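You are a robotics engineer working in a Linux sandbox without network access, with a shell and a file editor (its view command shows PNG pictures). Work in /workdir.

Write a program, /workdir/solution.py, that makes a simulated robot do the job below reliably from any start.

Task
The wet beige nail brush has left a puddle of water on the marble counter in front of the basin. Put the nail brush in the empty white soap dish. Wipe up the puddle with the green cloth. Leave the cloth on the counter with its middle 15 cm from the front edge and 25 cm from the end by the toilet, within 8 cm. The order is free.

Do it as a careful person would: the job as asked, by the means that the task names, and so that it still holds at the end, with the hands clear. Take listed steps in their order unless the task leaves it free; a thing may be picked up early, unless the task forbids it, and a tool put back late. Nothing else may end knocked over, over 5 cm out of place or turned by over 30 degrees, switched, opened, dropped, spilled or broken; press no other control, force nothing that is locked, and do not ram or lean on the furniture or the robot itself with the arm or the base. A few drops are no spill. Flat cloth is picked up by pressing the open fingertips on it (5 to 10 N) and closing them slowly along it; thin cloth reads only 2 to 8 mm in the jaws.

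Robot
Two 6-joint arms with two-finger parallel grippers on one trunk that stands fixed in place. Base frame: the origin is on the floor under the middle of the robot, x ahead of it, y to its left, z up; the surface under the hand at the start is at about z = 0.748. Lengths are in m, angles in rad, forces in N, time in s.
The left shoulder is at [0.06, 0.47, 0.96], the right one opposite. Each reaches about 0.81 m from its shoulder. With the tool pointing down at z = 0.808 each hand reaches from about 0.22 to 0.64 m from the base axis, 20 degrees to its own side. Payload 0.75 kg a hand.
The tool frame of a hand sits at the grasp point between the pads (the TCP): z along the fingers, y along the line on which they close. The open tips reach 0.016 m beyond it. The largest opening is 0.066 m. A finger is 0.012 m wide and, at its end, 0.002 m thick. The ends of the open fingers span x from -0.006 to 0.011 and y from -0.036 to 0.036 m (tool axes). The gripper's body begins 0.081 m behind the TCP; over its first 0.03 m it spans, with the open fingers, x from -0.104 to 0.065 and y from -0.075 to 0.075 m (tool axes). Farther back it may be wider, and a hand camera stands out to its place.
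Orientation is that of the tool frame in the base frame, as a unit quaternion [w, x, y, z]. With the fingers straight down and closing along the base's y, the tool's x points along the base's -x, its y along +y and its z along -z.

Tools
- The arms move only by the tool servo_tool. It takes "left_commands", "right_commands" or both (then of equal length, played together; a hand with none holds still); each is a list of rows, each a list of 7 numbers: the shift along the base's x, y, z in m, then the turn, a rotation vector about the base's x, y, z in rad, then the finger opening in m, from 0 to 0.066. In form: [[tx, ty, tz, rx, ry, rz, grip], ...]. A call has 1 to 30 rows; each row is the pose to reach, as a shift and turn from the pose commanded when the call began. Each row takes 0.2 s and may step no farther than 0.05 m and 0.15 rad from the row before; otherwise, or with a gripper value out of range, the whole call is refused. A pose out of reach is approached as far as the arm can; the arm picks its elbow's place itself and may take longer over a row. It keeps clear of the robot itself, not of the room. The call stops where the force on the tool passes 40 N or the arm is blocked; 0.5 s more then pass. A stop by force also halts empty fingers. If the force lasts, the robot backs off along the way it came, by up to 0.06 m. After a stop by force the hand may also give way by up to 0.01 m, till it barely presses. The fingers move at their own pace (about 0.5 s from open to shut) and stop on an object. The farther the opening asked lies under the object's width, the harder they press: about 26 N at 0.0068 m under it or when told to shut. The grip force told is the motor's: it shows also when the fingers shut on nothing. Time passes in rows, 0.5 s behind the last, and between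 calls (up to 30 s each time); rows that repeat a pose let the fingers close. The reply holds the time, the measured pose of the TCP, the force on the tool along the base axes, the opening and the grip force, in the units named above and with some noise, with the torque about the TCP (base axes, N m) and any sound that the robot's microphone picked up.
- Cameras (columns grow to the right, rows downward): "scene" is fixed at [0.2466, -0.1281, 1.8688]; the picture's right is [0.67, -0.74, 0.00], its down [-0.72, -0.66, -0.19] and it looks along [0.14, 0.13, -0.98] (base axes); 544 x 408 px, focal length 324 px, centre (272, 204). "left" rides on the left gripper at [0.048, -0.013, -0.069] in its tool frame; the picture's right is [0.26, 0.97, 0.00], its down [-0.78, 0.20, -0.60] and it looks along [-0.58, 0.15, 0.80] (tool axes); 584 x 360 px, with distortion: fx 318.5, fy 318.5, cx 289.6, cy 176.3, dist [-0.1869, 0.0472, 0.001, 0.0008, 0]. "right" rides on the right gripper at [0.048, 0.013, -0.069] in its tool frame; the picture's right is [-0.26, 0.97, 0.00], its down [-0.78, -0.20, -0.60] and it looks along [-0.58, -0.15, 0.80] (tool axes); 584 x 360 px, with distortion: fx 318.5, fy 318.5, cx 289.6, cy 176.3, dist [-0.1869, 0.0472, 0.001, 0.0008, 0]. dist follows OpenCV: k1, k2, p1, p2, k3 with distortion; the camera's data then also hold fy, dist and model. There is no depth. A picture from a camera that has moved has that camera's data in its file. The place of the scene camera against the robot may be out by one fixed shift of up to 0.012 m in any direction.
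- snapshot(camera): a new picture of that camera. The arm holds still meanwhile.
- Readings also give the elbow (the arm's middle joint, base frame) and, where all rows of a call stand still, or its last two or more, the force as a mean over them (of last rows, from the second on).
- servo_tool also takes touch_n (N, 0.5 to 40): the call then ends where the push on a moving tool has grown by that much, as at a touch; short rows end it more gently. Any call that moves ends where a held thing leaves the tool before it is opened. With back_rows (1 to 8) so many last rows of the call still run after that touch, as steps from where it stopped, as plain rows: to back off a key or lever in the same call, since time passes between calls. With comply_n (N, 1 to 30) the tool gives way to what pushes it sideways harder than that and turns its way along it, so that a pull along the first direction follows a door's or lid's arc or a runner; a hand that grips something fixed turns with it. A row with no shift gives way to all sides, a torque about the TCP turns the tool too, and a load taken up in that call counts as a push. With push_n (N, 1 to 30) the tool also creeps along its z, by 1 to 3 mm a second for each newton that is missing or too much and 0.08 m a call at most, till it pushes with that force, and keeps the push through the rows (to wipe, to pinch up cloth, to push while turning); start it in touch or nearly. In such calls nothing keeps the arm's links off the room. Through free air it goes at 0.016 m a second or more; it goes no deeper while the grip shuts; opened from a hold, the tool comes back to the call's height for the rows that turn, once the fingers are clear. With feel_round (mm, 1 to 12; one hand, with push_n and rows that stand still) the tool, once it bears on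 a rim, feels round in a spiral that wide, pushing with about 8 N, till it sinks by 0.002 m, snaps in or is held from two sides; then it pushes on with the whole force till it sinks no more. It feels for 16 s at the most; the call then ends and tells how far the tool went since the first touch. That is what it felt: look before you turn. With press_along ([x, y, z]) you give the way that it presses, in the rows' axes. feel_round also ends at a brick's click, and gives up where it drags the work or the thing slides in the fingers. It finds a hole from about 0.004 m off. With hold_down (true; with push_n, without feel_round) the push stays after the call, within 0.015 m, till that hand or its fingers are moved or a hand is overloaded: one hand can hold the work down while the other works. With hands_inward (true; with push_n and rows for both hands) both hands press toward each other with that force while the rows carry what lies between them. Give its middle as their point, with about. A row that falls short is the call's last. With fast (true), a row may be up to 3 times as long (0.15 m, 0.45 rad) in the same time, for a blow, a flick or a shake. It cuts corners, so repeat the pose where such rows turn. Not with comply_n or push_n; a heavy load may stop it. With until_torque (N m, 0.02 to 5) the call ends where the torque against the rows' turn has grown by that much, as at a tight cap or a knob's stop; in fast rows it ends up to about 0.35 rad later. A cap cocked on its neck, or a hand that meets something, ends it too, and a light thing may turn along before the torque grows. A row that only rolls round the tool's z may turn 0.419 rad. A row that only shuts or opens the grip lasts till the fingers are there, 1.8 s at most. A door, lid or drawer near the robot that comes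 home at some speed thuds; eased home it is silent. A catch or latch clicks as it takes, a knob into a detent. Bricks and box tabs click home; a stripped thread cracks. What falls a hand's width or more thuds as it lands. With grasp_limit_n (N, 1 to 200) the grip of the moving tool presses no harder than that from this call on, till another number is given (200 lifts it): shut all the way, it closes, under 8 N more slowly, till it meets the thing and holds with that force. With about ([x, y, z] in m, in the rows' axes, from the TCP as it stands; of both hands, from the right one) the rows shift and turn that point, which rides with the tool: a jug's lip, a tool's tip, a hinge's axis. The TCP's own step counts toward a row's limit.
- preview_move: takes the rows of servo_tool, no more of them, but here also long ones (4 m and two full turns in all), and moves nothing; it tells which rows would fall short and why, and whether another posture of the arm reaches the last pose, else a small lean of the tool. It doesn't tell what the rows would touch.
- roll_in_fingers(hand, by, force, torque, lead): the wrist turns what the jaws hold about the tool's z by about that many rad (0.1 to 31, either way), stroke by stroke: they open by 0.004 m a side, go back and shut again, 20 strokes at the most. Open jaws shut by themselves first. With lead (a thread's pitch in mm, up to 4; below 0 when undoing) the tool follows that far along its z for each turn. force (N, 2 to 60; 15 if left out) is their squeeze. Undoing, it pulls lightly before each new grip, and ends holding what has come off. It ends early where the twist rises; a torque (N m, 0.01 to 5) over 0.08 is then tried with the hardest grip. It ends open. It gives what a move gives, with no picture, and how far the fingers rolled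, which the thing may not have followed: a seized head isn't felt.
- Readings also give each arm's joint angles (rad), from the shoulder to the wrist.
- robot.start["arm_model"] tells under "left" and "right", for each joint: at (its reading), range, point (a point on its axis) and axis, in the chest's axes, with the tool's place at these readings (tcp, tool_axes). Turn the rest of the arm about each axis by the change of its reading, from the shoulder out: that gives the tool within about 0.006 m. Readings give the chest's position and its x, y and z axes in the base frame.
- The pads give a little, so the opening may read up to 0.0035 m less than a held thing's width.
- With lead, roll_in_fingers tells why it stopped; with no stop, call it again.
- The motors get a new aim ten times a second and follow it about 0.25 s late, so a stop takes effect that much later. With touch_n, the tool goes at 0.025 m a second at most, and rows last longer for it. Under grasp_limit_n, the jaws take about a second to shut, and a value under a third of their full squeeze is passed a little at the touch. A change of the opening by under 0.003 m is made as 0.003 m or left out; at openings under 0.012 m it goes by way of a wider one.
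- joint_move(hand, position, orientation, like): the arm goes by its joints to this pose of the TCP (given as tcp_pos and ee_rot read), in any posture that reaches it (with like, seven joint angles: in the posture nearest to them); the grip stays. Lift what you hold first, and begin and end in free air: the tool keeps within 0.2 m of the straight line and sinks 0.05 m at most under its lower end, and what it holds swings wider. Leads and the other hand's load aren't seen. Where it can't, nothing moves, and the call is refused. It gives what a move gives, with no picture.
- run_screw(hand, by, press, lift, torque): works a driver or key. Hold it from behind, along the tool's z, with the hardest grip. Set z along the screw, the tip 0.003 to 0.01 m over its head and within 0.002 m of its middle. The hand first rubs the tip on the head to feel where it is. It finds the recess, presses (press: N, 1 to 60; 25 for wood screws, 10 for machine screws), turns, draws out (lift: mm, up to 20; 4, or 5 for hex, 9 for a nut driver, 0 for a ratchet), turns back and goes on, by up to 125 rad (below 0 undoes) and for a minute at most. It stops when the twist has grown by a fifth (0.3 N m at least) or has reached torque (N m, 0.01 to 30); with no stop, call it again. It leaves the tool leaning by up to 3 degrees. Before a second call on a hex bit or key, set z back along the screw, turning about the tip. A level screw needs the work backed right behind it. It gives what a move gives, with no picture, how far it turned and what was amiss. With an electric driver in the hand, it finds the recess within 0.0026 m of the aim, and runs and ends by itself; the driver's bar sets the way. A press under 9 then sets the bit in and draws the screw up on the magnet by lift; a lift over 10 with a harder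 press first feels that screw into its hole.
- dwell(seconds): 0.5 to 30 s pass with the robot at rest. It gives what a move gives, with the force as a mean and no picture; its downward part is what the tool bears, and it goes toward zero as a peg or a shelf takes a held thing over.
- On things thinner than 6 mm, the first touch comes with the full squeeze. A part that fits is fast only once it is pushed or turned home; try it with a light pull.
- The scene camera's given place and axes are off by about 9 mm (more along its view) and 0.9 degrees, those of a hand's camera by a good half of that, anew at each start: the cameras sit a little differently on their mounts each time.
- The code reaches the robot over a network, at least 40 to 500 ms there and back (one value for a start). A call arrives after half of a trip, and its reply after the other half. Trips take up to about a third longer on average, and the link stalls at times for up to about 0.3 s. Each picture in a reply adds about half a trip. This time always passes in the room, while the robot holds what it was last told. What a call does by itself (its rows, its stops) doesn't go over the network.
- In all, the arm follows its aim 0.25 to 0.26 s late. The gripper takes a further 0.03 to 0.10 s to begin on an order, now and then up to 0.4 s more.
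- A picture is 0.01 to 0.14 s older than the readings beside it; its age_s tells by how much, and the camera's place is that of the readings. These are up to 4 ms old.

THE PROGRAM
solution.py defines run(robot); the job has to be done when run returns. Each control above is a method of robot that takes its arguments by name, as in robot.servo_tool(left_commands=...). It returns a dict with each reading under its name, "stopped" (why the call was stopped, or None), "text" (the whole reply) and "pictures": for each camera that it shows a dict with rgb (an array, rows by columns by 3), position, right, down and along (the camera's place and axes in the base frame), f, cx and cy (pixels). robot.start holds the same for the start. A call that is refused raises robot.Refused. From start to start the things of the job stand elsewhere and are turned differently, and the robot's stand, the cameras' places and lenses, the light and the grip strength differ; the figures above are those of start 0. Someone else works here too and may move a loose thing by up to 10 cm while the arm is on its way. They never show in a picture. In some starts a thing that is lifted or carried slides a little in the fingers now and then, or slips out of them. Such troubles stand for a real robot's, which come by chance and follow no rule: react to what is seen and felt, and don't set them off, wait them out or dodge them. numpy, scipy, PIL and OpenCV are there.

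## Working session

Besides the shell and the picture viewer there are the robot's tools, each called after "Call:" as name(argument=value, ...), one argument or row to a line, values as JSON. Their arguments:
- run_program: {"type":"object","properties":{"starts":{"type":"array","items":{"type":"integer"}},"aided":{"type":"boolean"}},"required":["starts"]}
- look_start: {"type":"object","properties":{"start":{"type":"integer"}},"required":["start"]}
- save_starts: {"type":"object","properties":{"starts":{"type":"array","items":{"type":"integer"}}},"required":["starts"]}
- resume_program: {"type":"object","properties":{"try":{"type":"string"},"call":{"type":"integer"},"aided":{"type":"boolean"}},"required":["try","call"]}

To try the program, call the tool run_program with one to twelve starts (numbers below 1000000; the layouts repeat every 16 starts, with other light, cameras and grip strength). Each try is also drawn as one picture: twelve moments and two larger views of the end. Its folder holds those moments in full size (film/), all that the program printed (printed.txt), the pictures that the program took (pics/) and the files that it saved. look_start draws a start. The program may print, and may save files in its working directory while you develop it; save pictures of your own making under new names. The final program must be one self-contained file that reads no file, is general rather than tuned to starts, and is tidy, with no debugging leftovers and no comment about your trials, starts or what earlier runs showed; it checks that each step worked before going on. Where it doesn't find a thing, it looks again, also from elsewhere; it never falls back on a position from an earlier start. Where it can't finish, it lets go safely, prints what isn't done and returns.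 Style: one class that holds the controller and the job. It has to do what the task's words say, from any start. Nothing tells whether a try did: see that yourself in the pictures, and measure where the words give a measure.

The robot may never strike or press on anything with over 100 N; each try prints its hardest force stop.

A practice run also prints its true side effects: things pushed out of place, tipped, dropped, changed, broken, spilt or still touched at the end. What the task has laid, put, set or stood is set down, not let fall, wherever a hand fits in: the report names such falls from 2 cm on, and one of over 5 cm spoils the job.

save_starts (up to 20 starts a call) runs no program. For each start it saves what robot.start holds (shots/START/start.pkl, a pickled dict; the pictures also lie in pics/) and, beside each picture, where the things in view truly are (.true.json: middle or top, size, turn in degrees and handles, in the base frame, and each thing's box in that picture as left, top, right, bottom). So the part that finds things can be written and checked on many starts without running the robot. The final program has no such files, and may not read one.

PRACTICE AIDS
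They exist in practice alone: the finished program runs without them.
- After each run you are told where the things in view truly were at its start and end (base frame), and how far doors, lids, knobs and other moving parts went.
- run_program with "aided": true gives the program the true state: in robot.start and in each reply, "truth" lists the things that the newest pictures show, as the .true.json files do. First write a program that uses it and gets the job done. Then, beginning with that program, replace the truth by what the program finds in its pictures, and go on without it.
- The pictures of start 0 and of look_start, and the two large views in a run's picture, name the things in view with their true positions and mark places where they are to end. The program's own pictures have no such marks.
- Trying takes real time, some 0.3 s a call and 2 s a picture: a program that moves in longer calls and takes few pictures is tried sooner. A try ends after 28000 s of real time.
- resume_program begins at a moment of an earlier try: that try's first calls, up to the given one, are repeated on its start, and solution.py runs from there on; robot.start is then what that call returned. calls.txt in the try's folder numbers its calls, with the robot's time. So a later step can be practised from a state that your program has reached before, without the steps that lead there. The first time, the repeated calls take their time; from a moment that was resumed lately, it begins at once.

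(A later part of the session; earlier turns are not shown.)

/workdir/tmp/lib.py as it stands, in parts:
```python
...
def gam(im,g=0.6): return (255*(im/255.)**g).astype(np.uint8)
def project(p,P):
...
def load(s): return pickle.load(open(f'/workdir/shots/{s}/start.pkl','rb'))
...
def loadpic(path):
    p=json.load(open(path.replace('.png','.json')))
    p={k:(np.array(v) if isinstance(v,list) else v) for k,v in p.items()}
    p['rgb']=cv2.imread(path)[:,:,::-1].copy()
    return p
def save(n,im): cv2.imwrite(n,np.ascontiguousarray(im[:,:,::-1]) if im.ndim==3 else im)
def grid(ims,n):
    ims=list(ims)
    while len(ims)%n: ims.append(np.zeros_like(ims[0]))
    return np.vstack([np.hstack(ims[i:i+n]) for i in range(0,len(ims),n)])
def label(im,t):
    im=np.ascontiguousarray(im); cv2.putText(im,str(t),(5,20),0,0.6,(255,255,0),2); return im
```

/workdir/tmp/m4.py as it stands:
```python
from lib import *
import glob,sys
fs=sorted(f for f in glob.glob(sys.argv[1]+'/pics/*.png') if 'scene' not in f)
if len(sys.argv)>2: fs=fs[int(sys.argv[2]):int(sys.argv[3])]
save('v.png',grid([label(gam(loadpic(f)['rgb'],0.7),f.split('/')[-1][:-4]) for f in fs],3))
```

View /workdir/tmp/v.png

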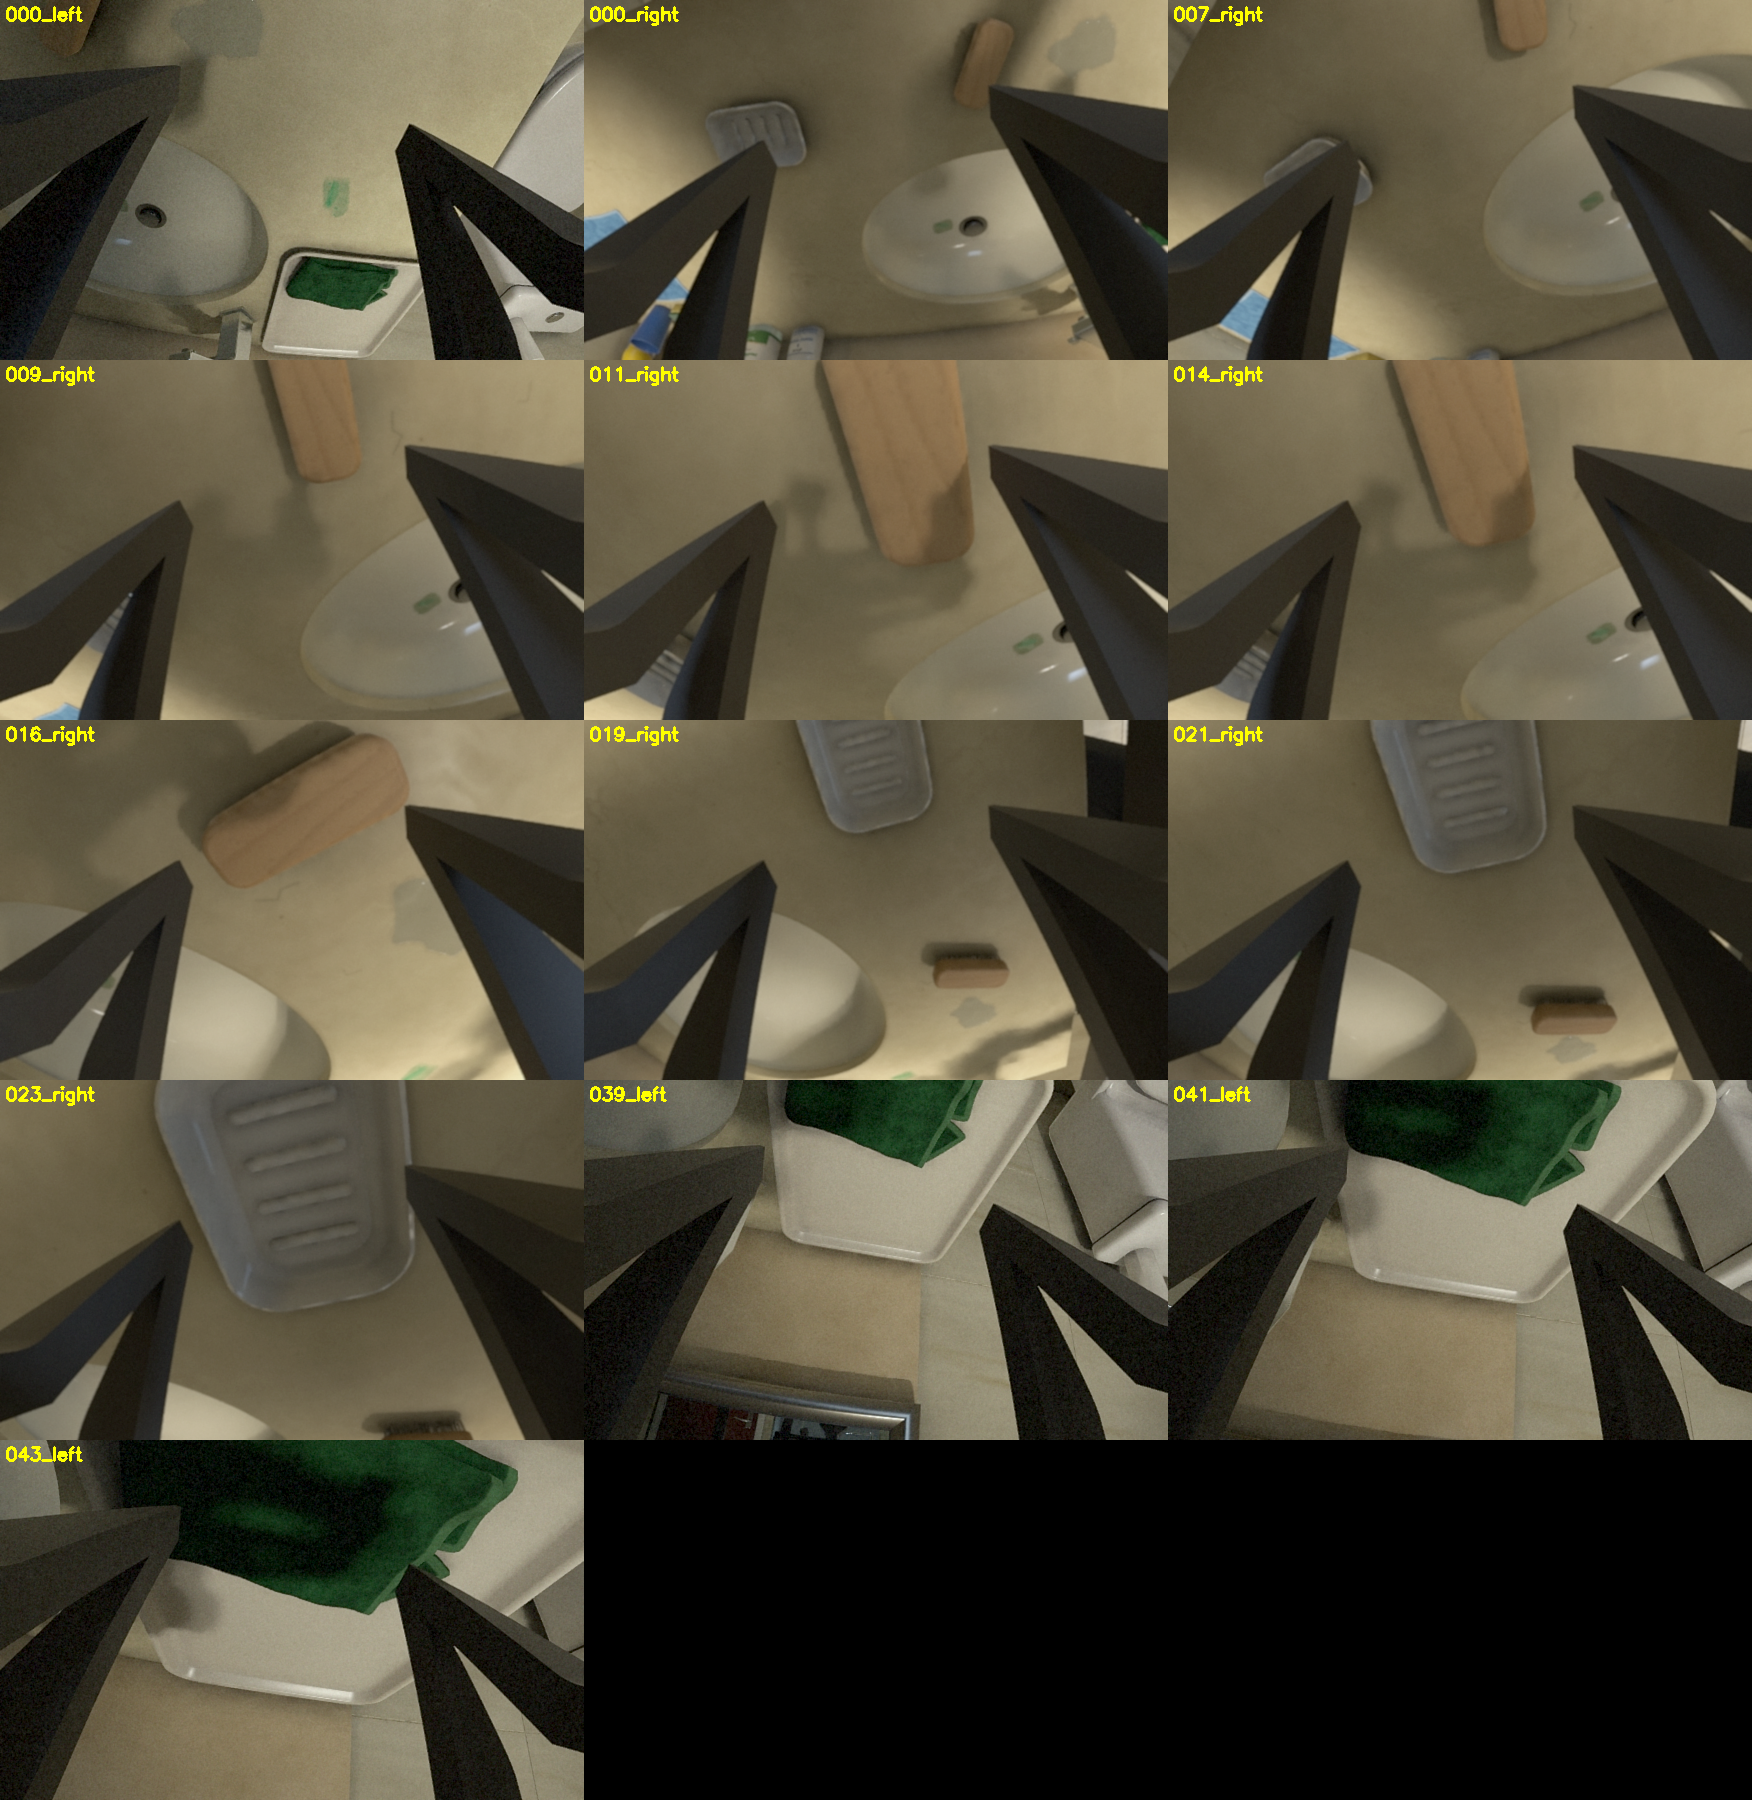

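View /workdir/runs/002_start3/film.png

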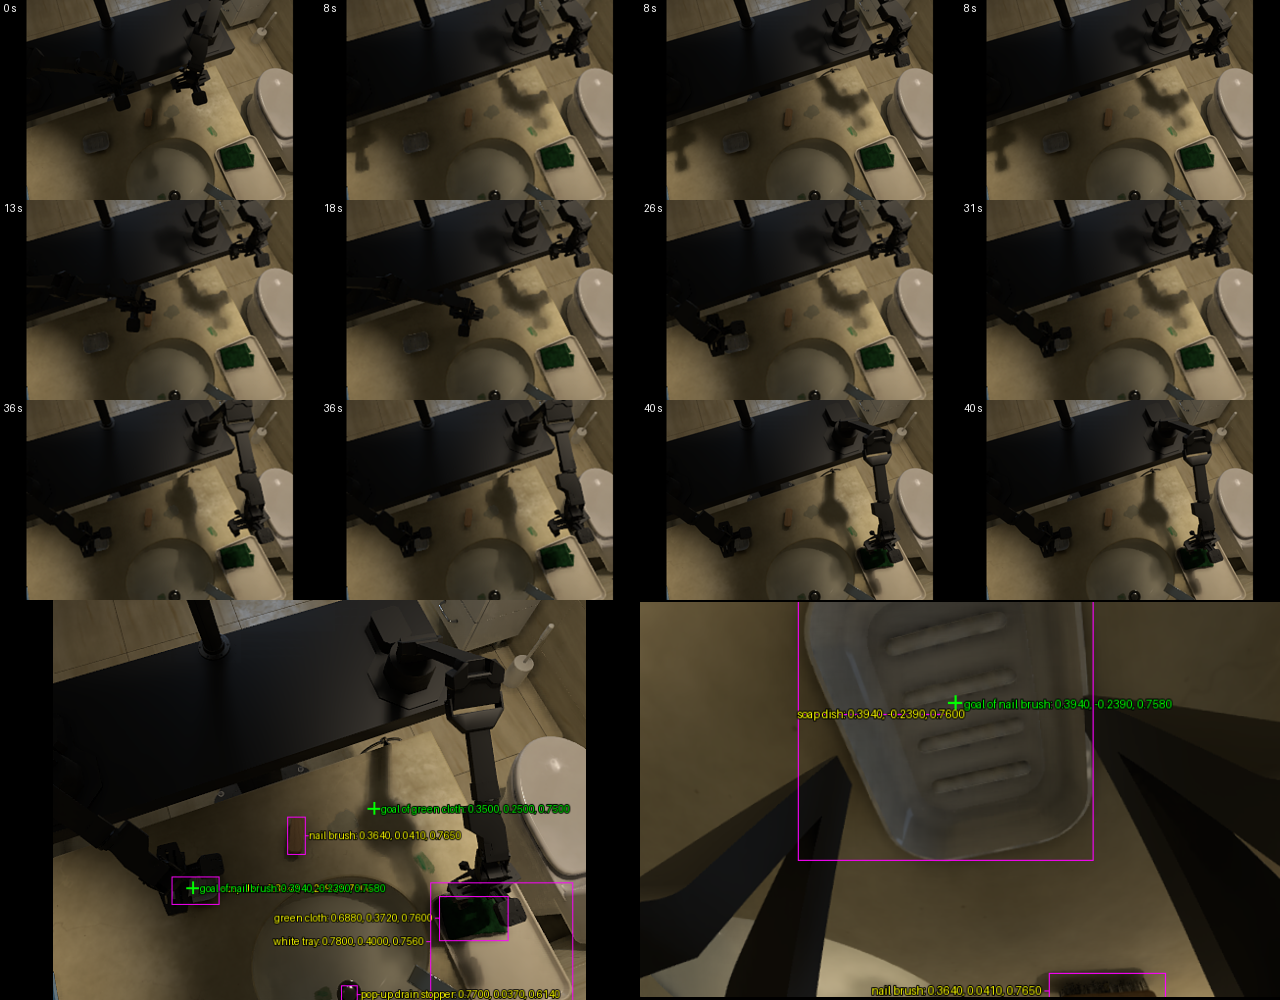

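```bash
cd /workdir/tmp; cat > m5.py <<'E'
from lib import *
import sys
log=pickle.load(open(sys.argv[1]+'/log.pkl','rb'))
ims=[]
def rect(c,size,yaw,z):
    a=np.radians(yaw); u=np.array([np.cos(a),np.sin(a),0]); v=np.array([-np.sin(a),np.cos(a),0])
    pts=[np.array([c[0],c[1],z])+i*size[0]/2*u+j*size[1]/2*v for i,j in[(1,1),(1,-1),(-1,-1),(-1,1),(1,1)]]
    return np.concatenate([np.linspace(pts[i],pts[i+1],12) for i in range(4)])
for c,r,last in log:
    p=r['pictures'][c]; im=gam(p['rgb'],0.7).copy()
    if c=='scene': continue
    for t in r['truth']:
        if t['name'] in('nail brush','soap dish','white tray') and 'centre' in t:
            u,v=project(p,rect(t['centre'],t['size'],t['yaw'],t['foot_top_z'][1]))
            for a,b in zip(u,v): cv2.circle(im,(int(a),int(b)),1,(255,0,0),-1)
    from scipy.spatial.transform import Rotation as Rot
    w,x,y,z=last[c+'_ee_rot']; R=Rot.from_quat([x,y,z,w]).as_matrix(); P=np.array(last[c+'_tcp_pos'])
    for q in [(0,0,0),(-.006,.033,.016),(.006,.033,.016),(-.006,-.033,.016),(.006,-.033,.016)]:
        u,v=project(p,P+R@np.array(q)); cv2.circle(im,(int(u),int(v)),2,(0,255,255),-1)
    print(c,np.round(R.T@(p['position']-P),4),np.round(R.T@p['along'],3),np.round(R.T@p['right'],3))
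    ims.append(im)
save('v.png',grid(ims,3))
E
python3 m5.py ../runs/002_start3
```

```text
right [ 0.0472  0.0125 -0.0716] [-0.578 -0.149  0.803] [-0.257  0.966 -0.006]
right [ 0.0474  0.0124 -0.0695] [-0.576 -0.152  0.803] [-0.256  0.967 -0.001]
right [ 0.0473  0.0122 -0.0695] [-0.577 -0.152  0.803] [-0.257  0.966 -0.002]
right [ 0.0474  0.0123 -0.0695] [-0.576 -0.153  0.803] [-0.258  0.966 -0.   ]
right [ 0.048   0.0122 -0.0697] [-0.577 -0.153  0.802] [-0.256  0.967 -0.001]
right [ 0.0482  0.0125 -0.0695] [-0.577 -0.153  0.802] [-0.256  0.967  0.   ]
right [ 0.0482  0.0124 -0.0695] [-0.578 -0.153  0.802] [-0.258  0.966 -0.001]
right [ 0.0482  0.0125 -0.0693] [-0.578 -0.154  0.801] [-0.256  0.967  0.   ]
left [ 0.0473 -0.0126 -0.0697] [-0.576  0.152  0.803] [0.256 0.967 0.001]
left [ 0.0475 -0.0128 -0.0695] [-0.577  0.152  0.802] [0.255 0.967 0.001]
left [ 0.0473 -0.0129 -0.0696] [-0.576  0.152  0.803] [ 0.255  0.967 -0.001]
```

View /workdir/tmp/v.png

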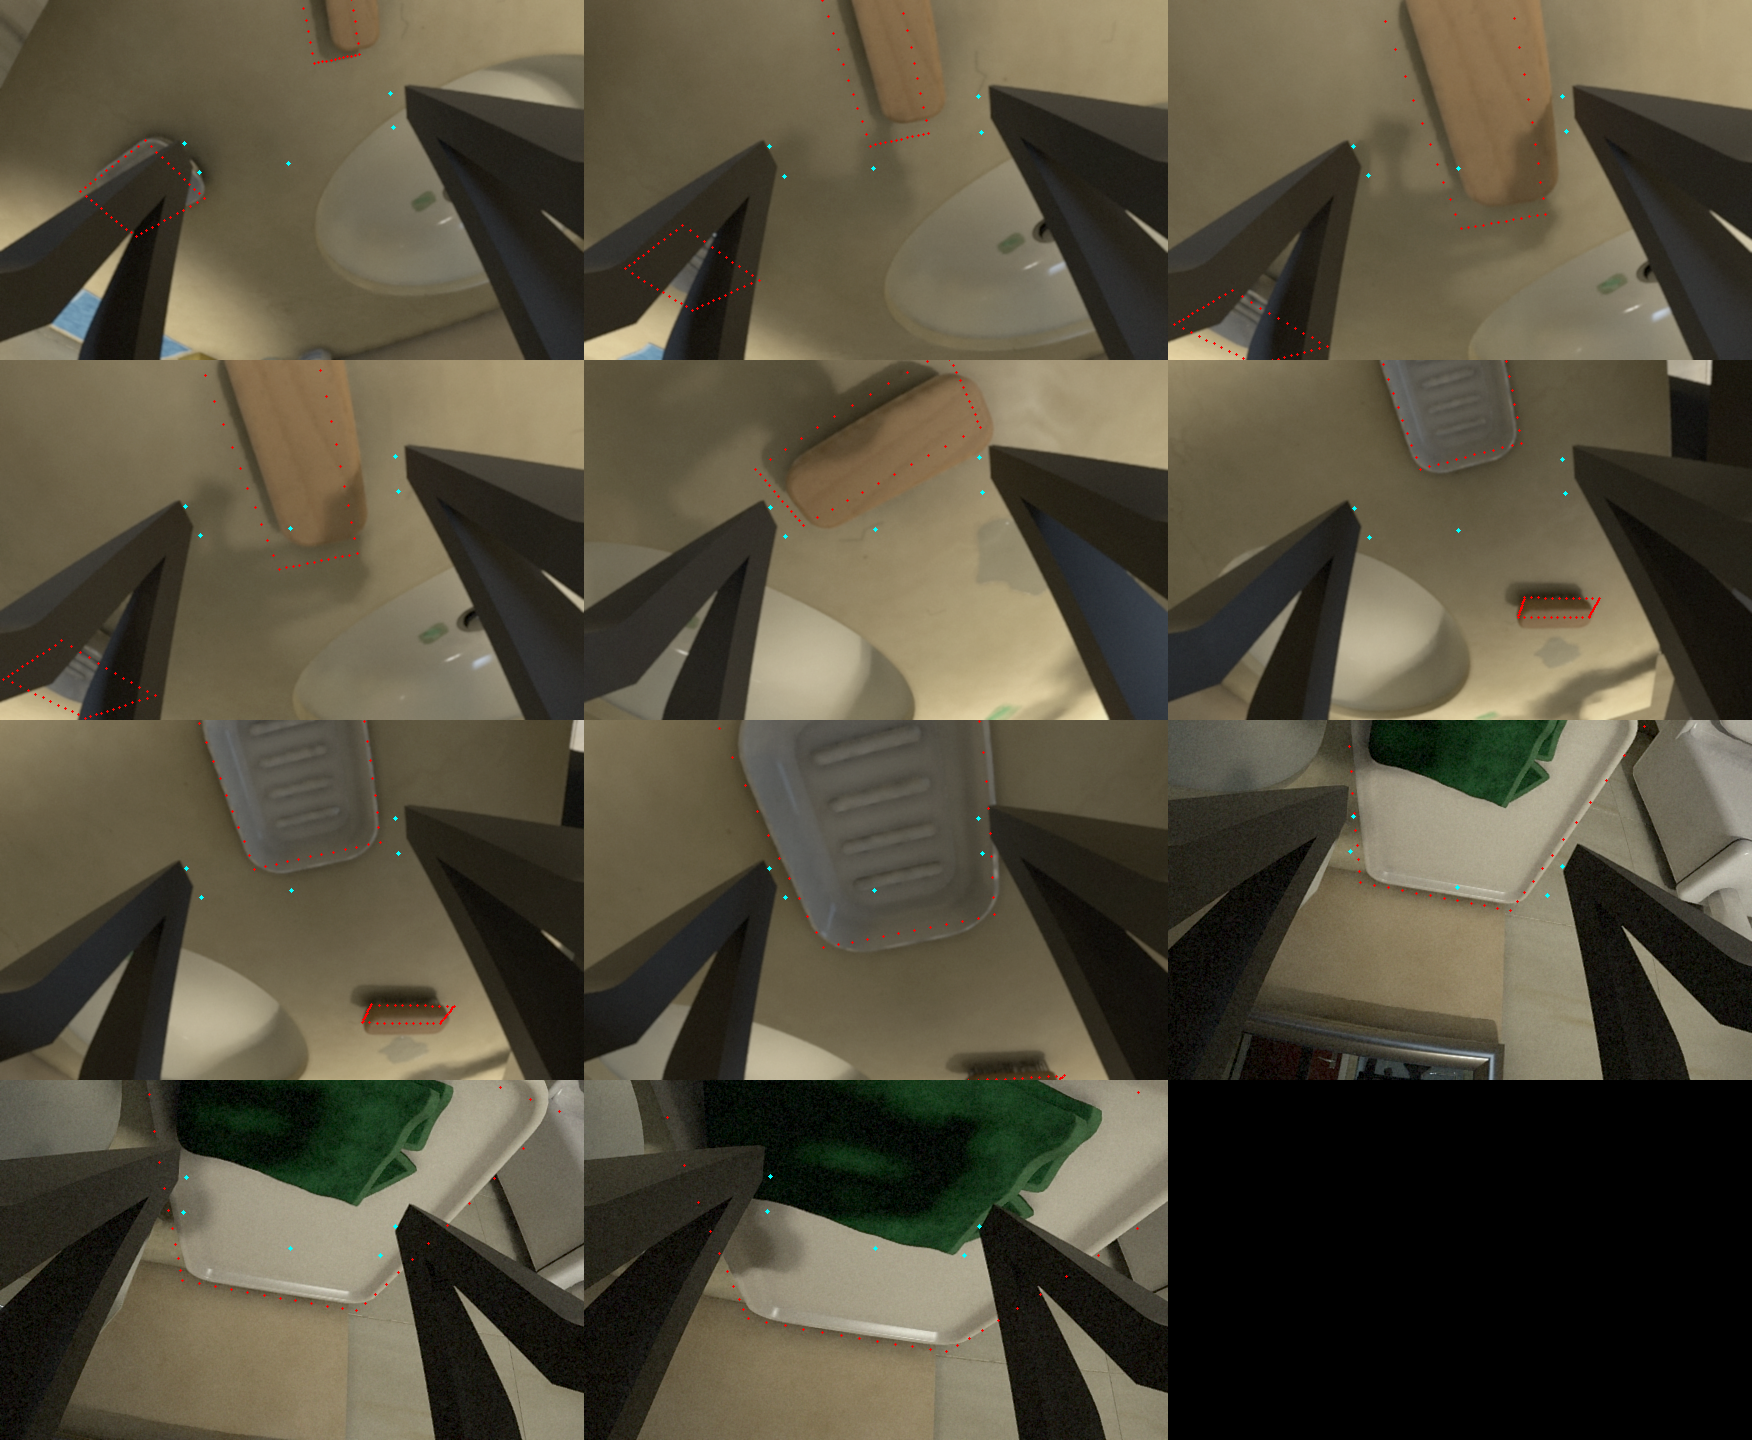

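```bash
cd /workdir; cat > dev.py <<'E'
import numpy as np, pickle, os, time
from scipy.spatial.transform import Rotation as Rot
DOWN=Rot.from_quat([0,1,0,0])
def orient(yaw=0,lean=0): # lean: fingers point forward
    return Rot.from_euler('z',yaw)*Rot.from_euler('y',-lean)*DOWN
class C:
    def __init__(s,r):
        s.r=r; s.last=r.start; s.grip={h:(.066 if r.start[h+'_finger_gap']>0.05 else 0.0) for h in('left','right')}; s.log=[]
    def pos(s,h): return np.array(s.last[h+'_tcp_pos'])
    def rot(s,h):
        w,x,y,z=s.last[h+'_ee_rot']; return Rot.from_quat([x,y,z,w])
    def rows(s,h,rows,tag='rows',**kw):
        t=time.time()
        s.last=s.r.servo_tool(**{h+'_commands':[list(map(float,r)) for r in rows]},**kw)
        extra=[l for l in s.last['text'].split('\n') if not l.startswith(('left_','right_','chest','time','left joints','right joints','truth'))]
        print(tag,h,'at',np.round(s.pos(h),4),'F',s.last[h+'_ft_force'],'gap',s.last[h+'_finger_gap'],s.last[h+'_grasp_force'],s.last['stopped'],extra,round(time.time()-t,1),s.last['time'])
    def go(s,h,p,R,step=0.03,**kw):
        d=np.array(p)-s.pos(h); rv=(R*s.rot(h).inv()).as_rotvec()
        n=int(max(1,np.ceil(np.linalg.norm(d)/step),np.ceil(np.linalg.norm(rv)/0.12)))
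        rows=[[*(d*k/n),*(rv*k/n),s.grip[h]] for k in range(1,n+1)]
        rows+= [rows[-1]]*min(2,30-n)
        s.rows(h,rows,'go '+str(np.round(p,3)),**kw)
    def snap(s,c):
        r=s.r.snapshot(camera=c); s.log.append((c,r,s.last)); pickle.dump(s.log,open('log.pkl','wb'))
        for t in r.get('truth',[]):
            if t['name']=='green cloth': print('   cloth',{k:v for k,v in t.items() if k in('centre','top_z','lies_open','corners')})
        return r
E
(cat dev.py; cat <<'E'
def run(robot):
    c=C(robot)
    T={t['name']:t for t in robot.start['truth'] if 'centre' in t}
    b=np.array(T['green cloth']['centre']); off=b-[0.688,0.372,0.76]
    c.go('right',[0.36,-0.2,0.95],orient(1.2)); 
    R=orient(-0.15,0.35); z=R.apply([0,0,1])
    c.go('left',b-0.15*z,R); c.snap('left')
    c.go('left',b-0.05*z,R); c.snap('left')
    c.rows('left',[[0,0,0,0,0,0,.066]]*15,push_n=8); c.snap('left')
    c.rows('left',[[0,0,0,0,0,0,g] for g in np.linspace(.066,0,12)]+[[0]*7]*3,push_n=8); c.grip['left']=0; c.snap('left')
    c.go('left',c.pos('left')+[0,0,0.05],R,step=0.01); c.snap('left'); c.snap('scene')
    c.go('left',c.pos('left')+[-0.03,0,0.10],R,step=0.02); c.snap('left'); c.snap('scene')
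    P=np.array([0.37,0.18,0.748])+off
    c.go('left',P+[0,0.1,0.16],orient(0,0)); c.snap('left'); c.snap('right'); c.snap('scene')
E
) > solution.py
```

```text
(no output)
```

Call:
run_program(
  starts=[1],
  aided=true,
)

```text
start 1: the program ran to its end; ended at 30 s after 19 calls; force stops 0; side effects: green cloth is still touched; green cloth was laid on the spill, not wiped over it; picture: runs/003_start1/film.png
truly, at the start (base frame, m): nail brush middle [0.346, -0.138, 0.765], turned -53.0 degrees; soap dish top [0.473, -0.387, 0.758], turned -145.0 degrees; green cloth middle [0.688, 0.372, 0.76], its own corners [[0.697, 0.46, 0.752], [0.746, 0.417, 0.754], [0.712, 0.467, 0.752], [0.668, 0.401, 0.757]], 21% lying open; counter front strip top [0.335, -0.2, 0.748], turned -90.0 degrees
truly, at the end (base frame, m): nail brush middle [0.346, -0.138, 0.765], turned -53.0 degrees; soap dish top [0.473, -0.387, 0.758], turned -145.0 degrees; green cloth middle [0.372, 0.283, 0.895], its own corners [[0.35, 0.308, 0.844], [0.403, 0.297, 0.849], [0.346, 0.311, 0.845], [0.356, 0.289, 0.911]], 9% lying open; counter front strip top [0.335, -0.2, 0.748], turned -90.0 degrees; soap dish middle [0.473, -0.387, 0.76], turned -145.0 degrees; towel ring middle [0.156, 0.385, 0.604], turned to 0.0 degrees (shut 0.0, open 100.0)
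truly, parts that move: tap lever turns from 0 (shut) to 40 (open) degrees: -0 at the start, -0 to -0 on the way, -0 at the end; tap temperature dial turns from 0 (shut) to 90 (open) degrees: 0 at the start, 0 to 0 on the way, 0 at the end; pop-up drain stopper slides from 0 (shut) to 10 (open) mm: -0 at the start, -0 to -0 on the way, -0 at the end; towel ring turns from 0 (shut) to 100 (open) degrees: 0 at the start, 0 to 0 on the way, 0 at the end
5, 0.315, 0.761], [0.723, 0.298, 0.757]], 'top_z': 0.777, 'lies_open': 0.21}
go [0.671 0.375 0.807] left at [0.6693 0.3743 0.8058] F [-22.1, 4.1, 2.6] gap 0.066 0.2 None [] 1.8 8.9
   cloth {'centre': [0.688, 0.372, 0.76], 'corners': [[0.758, 0.437, 0.752], [0.648, 0.453, 0.754], [0.635, 0.315, 0.761], [0.723, 0.298, 0.757]], 'top_z': 0.777, 'lies_open': 0.21}
rows left at [0.6873 0.371  0.7793] F [-21.6, 4.2, 12.7] gap 0.0658 0.1 None [] 28.2 13.0
   cloth {'centre': [0.697, 0.371, 0.759], 'corners': [[0.765, 0.437, 0.752], [0.655, 0.449, 0.757], [0.644, 0.314, 0.759], [0.731, 0.297, 0.757]], 'top_z': 0.774, 'lies_open': 0.21}
rows left at [0.6957 0.3681 0.7792] F [-6.8, 0.8, 12.9] gap 0.015 30.9 None [] 93.0 18.7
   cloth {'centre': [0.704, 0.367, 0.761], 'corners': [[0.754, 0.436, 0.753], [0.659, 0.426, 0.757], [0.654, 0.332, 0.759], [0.736, 0.304, 0.767]], 'top_z': 0.789, 'lies_open': 0.16}
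go [0.696 0.368 0.829] left at [0.6845 0.3709 0.7974] F [-15.8, 2.3, -3.7] gap 0.0146 30.0 None [] 51.3 21.5
   cloth {'centre': [0.693, 0.37, 0.77], 'corners': [[0.748, 0.429, 0.753], [0.65, 0.427, 0.757], [0.64, 0.343, 0.762], [0.725, 0.31, 0.766]], 'top_z': 0.809, 'lies_open': 0.15}
   cloth {'centre': [0.693, 0.37, 0.77], 'corners': [[0.748, 0.429, 0.753], [0.65, 0.427, 0.757], [0.64, 0.343, 0.762], [0.725, 0.31, 0.766]], 'top_z': 0.809, 'lies_open': 0.15}
go [0.654 0.371 0.897] left at [0.6588 0.3711 0.8881] F [27.1, -4.2, -2.3] gap 0.0146 30.2 None [] 34.7 24.6
   cloth {'centre': [0.667, 0.37, 0.854], 'corners': [[0.708, 0.404, 0.807], [0.626, 0.419, 0.833], [0.616, 0.35, 0.842], [0.705, 0.335, 0.83]], 'top_z': 0.899, 'lies_open': 0.09}
   cloth {'centre': [0.666, 0.37, 0.854], 'corners': [[0.708, 0.404, 0.807], [0.626, 0.418, 0.833], [0.616, 0.35, 0.842], [0.705, 0.335, 0.831]], 'top_z': 0.899, 'lies_open': 0.09}
go [0.37  0.28  0.908] left at [0.3726 0.2779 0.9286] F [13.0, -8.0, -3.5] gap 0.0144 29.0 None [] 43.3 28.6
   cloth {'centre': [0.372, 0.283, 0.895], 'corners': [[0.426, 0.264, 0.891], [0.404, 0.317, 0.856], [0.326, 0.329, 0.888], [0.323, 0.255, 0.896]], 'top_z': 0.946, 'lies_open': 0.09}
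   cloth {'centre': [0.372, 0.283, 0.895], 'corners': [[0.418, 0.302, 0.878], [0.327, 0.33, 0.888], [0.323, 0.255, 0.896], [0.425, 0.264, 0.891]], 'top_z': 0.946, 'lies_open': 0.09}
   cloth {'centre': [0.372, 0.283, 0.895], 'corners': [[0.418, 0.302, 0.878], [0.326, 0.329, 0.888], [0.323, 0.255, 0.896], [0.425, 0.264, 0.891]], 'top_z': 0.946, 'lies_open': 0.09}
```

```bash
cd /workdir; ls runs/003_start1/pics | grep png | tr '\n' ' '; cd tmp; python3 m4.py ../runs/003_start1 2 11
```

```text
000_left.png 000_right.png 000_scene.png 004_left.png 006_left.png 009_left.png 012_left.png 014_left.png 015_scene.png 017_left.png 018_scene.png 020_left.png 021_right.png 022_scene.png 
```

View /workdir/tmp/v.png

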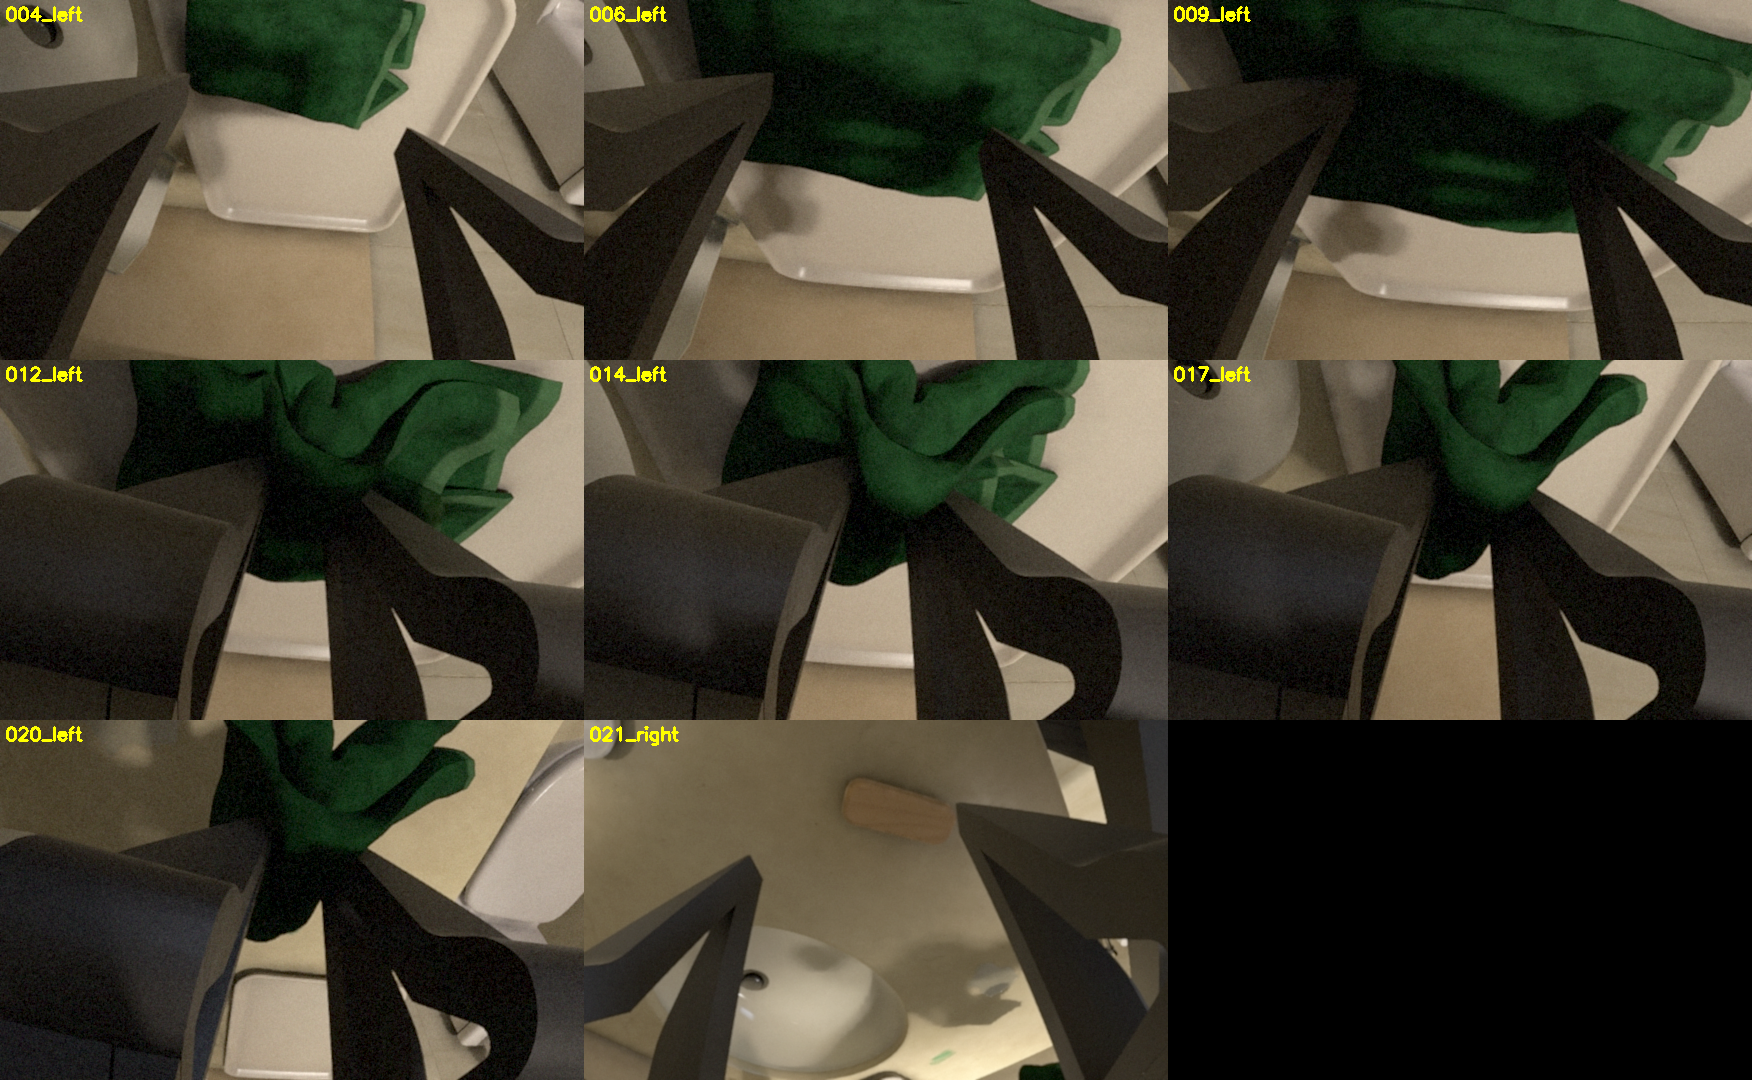

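View /workdir/runs/003_start1/film.png

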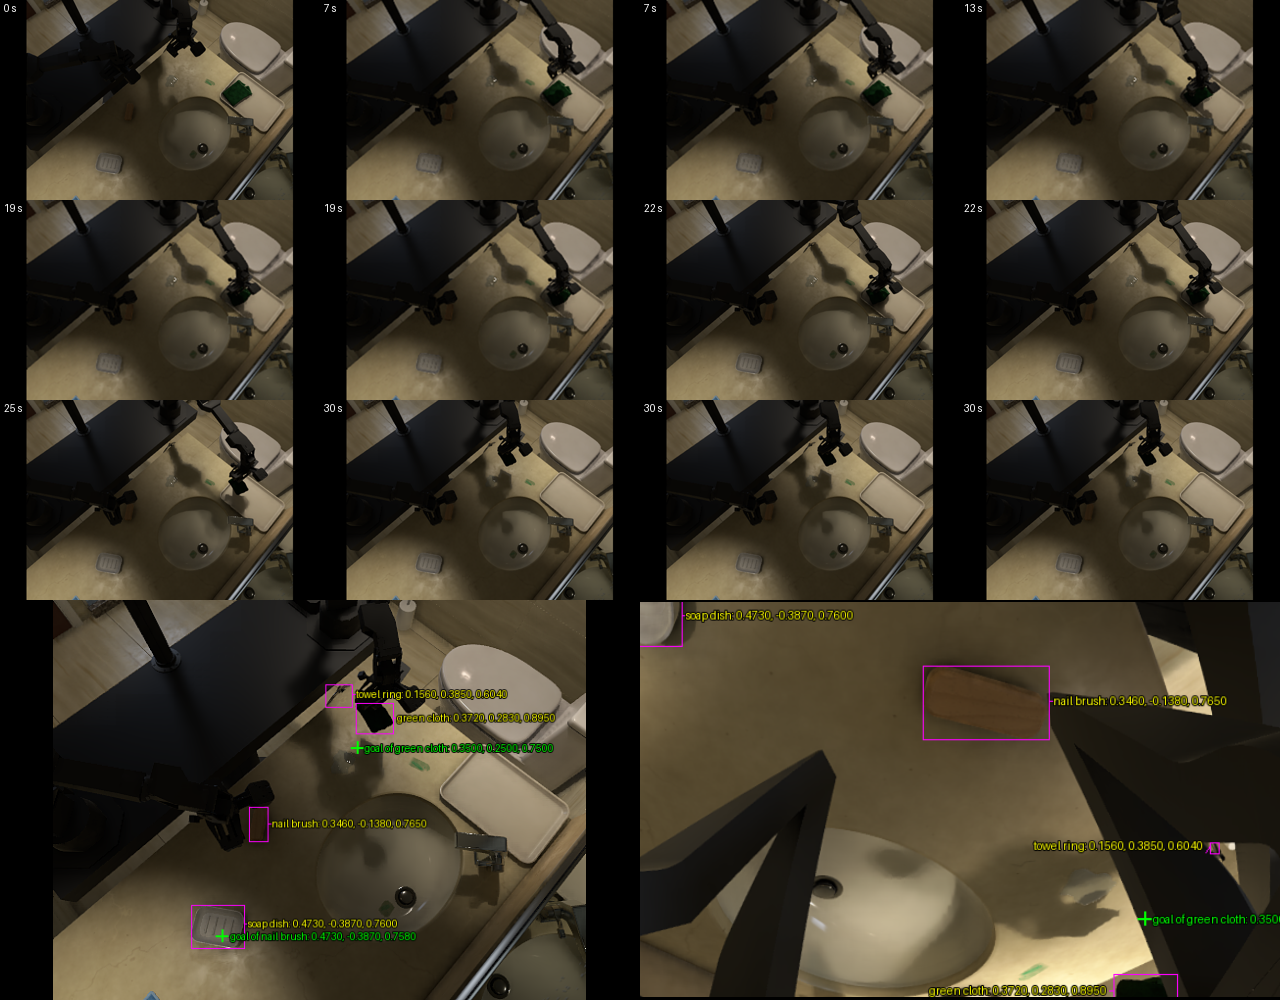

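```bash
cd /workdir; cat runs/003_start1/calls.txt | cut -c1-150; (cat dev.py; cat <<'E'
def run(robot):
    c=C(robot)
    if 'left_tcp_pos' not in robot.start: c.last=robot.dwell(seconds=0.5)
    P=np.array([0.366,0.172,0.748])
    c.go('right',[0.36,0.0,0.88],orient(1.2,0.0)); c.snap('right')
    c.go('left',P+[0,0.09,0.06],orient(0,0)); c.snap('right')
    c.rows('left',[[0,0,0,0,0,0,0]]*12,push_n=5); c.snap('right'); c.snap('left')
    c.go('right',[0.36,-0.13,0.93],orient(1.2,0.0))
    c.rows('left',[[0,-0.015*k,0,0,0,0,0] for k in range(1,11)],push_n=5); c.snap('right'); c.snap('left')
    c.go('left',c.pos('left')+[0,0,0.16],orient(0,0))
    c.go('left',[0.36,0.38,0.93],orient(0,0),step=0.045)
    c.go('right',[0.36,0.0,0.88],orient(1.2,0.0)); c.snap('right'); c.snap('scene')
E
) > solution.py; sed -i "s/s.grip={h:(.066 if r.start\[h+'_finger_gap'\]>0.05/s.grip={h:(.066 if r.start.get(h+'_finger_gap',0)>0.05/" solution.py dev.py
```

```text
1 3.0 s servo_tool
2 6.6 s servo_tool
3 6.8 s snapshot
4 8.9 s servo_tool
5 9.2 s snapshot
6 13.0 s servo_tool
7 13.4 s snapshot
8 18.7 s servo_tool
9 19.0 s snapshot
10 21.5 s servo_tool
11 21.7 s snapshot
12 22.1 s snapshot
13 24.6 s servo_tool
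14 24.8 s snapshot
15 25.2 s snapshot
16 28.6 s servo_tool
17 28.9 s snapshot
18 29.3 s snapshot
19 29.7 s snapshot
```

Call:
resume_program(
  try="003_start1",
  call=16,
  aided=true,
)

```text
start 1: the program ran to its end; ended at 52 s after 16 calls; force stops 0; side effects: green cloth is still touched; picture: runs/004_start1/film.png
truly, at the start (base frame, m): nail brush middle [0.346, -0.138, 0.765], turned -53.0 degrees; soap dish top [0.473, -0.387, 0.758], turned -145.0 degrees; green cloth middle [0.688, 0.372, 0.76], its own corners [[0.697, 0.46, 0.752], [0.746, 0.417, 0.754], [0.712, 0.467, 0.752], [0.668, 0.401, 0.757]], 21% lying open; counter front strip top [0.335, -0.2, 0.748], turned -90.0 degrees
truly, at the end (base frame, m): nail brush middle [0.346, -0.138, 0.765], turned -53.0 degrees; soap dish top [0.473, -0.387, 0.758], turned -145.0 degrees; green cloth middle [0.36, 0.38, 0.911], its own corners [[0.343, 0.402, 0.86], [0.39, 0.402, 0.868], [0.334, 0.406, 0.86], [0.343, 0.385, 0.928]], 9% lying open; counter front strip top [0.335, -0.2, 0.748], turned -90.0 degrees; towel ring middle [0.156, 0.385, 0.604], turned to 0.0 degrees (shut 0.0, open 100.0); soap dish middle [0.473, -0.387, 0.76], turned -145.0 degrees
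truly, parts that move: tap lever turns from 0 (shut) to 40 (open) degrees: -0 at the start, -0 to -0 on the way, -0 at the end; tap temperature dial turns from 0 (shut) to 90 (open) degrees: 0 at the start, 0 to 0 on the way, 0 at the end; pop-up drain stopper slides from 0 (shut) to 10 (open) mm: -0 at the start, -0 to -0 on the way, -0 at the end; towel ring turns from 0 (shut) to 100 (open) degrees: 0 at the start, 0 to 0 on the way, 0 at the end
go [0.36 0.   0.88] right at [ 0.3604 -0.0048  0.8833] F [-13.2, -22.4, -0.7] gap 0.066 0.1 None [] 29.0 31.4
   cloth {'centre': [0.372, 0.283, 0.895], 'corners': [[0.417, 0.302, 0.878], [0.326, 0.329, 0.888], [0.323, 0.255, 0.896], [0.425, 0.264, 0.891]], 'top_z': 0.946, 'lies_open': 0.09}
go [0.366 0.262 0.808] left at [0.3656 0.2631 0.8208] F [3.3, -1.0, 4.7] gap 0.0144 29.1 None [] 25.6 33.9
   cloth {'centre': [0.366, 0.267, 0.788], 'corners': [[0.392, 0.311, 0.75], [0.321, 0.31, 0.776], [0.317, 0.24, 0.789], [0.402, 0.231, 0.757]], 'top_z': 0.838, 'lies_open': 0.1}
rows left at [0.3661 0.2622 0.7951] F [0.7, -0.7, 6.2] gap 0.0144 29.4 None [] 38.7 37.5
   cloth {'centre': [0.366, 0.264, 0.77], 'corners': [[0.391, 0.312, 0.75], [0.331, 0.311, 0.773], [0.315, 0.241, 0.766], [0.403, 0.221, 0.754]], 'top_z': 0.813, 'lies_open': 0.11}
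   cloth {'centre': [0.366, 0.264, 0.77], 'corners': [[0.391, 0.312, 0.75], [0.331, 0.311, 0.773], [0.314, 0.241, 0.766], [0.403, 0.221, 0.754]], 'top_z': 0.813, 'lies_open': 0.11}
go [ 0.36 -0.13  0.93] right at [ 0.3611 -0.1269  0.9199] F [14.3, 15.3, 1.0] gap 0.066 0.0 None [] 27.0 40.5
rows left at [0.3702 0.1185 0.7838] F [-8.8, 15.4, 9.1] gap 0.0144 29.7 None [] 41.6 43.4
   cloth {'centre': [0.373, 0.129, 0.763], 'corners': [[0.419, 0.094, 0.752], [0.408, 0.199, 0.752], [0.314, 0.165, 0.754], [0.323, 0.097, 0.757]], 'top_z': 0.801, 'lies_open': 0.14}
   cloth {'centre': [0.373, 0.129, 0.763], 'corners': [[0.419, 0.094, 0.752], [0.408, 0.199, 0.752], [0.314, 0.165, 0.754], [0.323, 0.097, 0.757]], 'top_z': 0.801, 'lies_open': 0.14}
go [0.37  0.118 0.944] left at [0.364  0.1139 0.9162] F [-0.2, 0.6, -9.5] gap 0.0144 28.9 None [] 34.6 46.6
go [0.36 0.38 0.93] left at [0.3619 0.3765 0.9446] F [13.5, -4.9, 0.5] gap 0.0144 29.2 None [] 26.9 49.0
go [0.36 0.   0.88] right at [ 0.3606 -0.002   0.8899] F [-3.4, -5.6, 2.1] gap 0.066 0.1 None [] 23.8 51.1
   cloth {'centre': [0.36, 0.379, 0.911], 'corners': [[0.403, 0.35, 0.89], [0.41, 0.397, 0.898], [0.318, 0.424, 0.9], [0.311, 0.352, 0.914]], 'top_z': 0.963, 'lies_open': 0.09}
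   cloth {'centre': [0.36, 0.38, 0.911], 'corners': [[0.403, 0.351, 0.89], [0.41, 0.398, 0.898], [0.317, 0.423, 0.9], [0.311, 0.352, 0.914]], 'top_z': 0.963, 'lies_open': 0.09}
```

```bash
cd /workdir/tmp; cat > m4.py <<'E'
from lib import *
import glob,sys
fs=sorted(f for f in glob.glob(sys.argv[1]+'/pics/*.png'))
if len(sys.argv)>2: fs=fs[int(sys.argv[2]):int(sys.argv[3])]
save('v.png',grid([label(cv2.resize(gam(loadpic(f)['rgb'],0.7),(584,360)),f.split('/')[-1][:-4]) for f in fs],3))
E
ls ../runs/004_start1/pics | grep png | tr '\n' ' '; python3 m4.py ../runs/004_start1
```

```text
024_right.png 026_right.png 029_right.png 030_left.png 034_right.png 035_left.png 040_right.png 041_scene.png 
```

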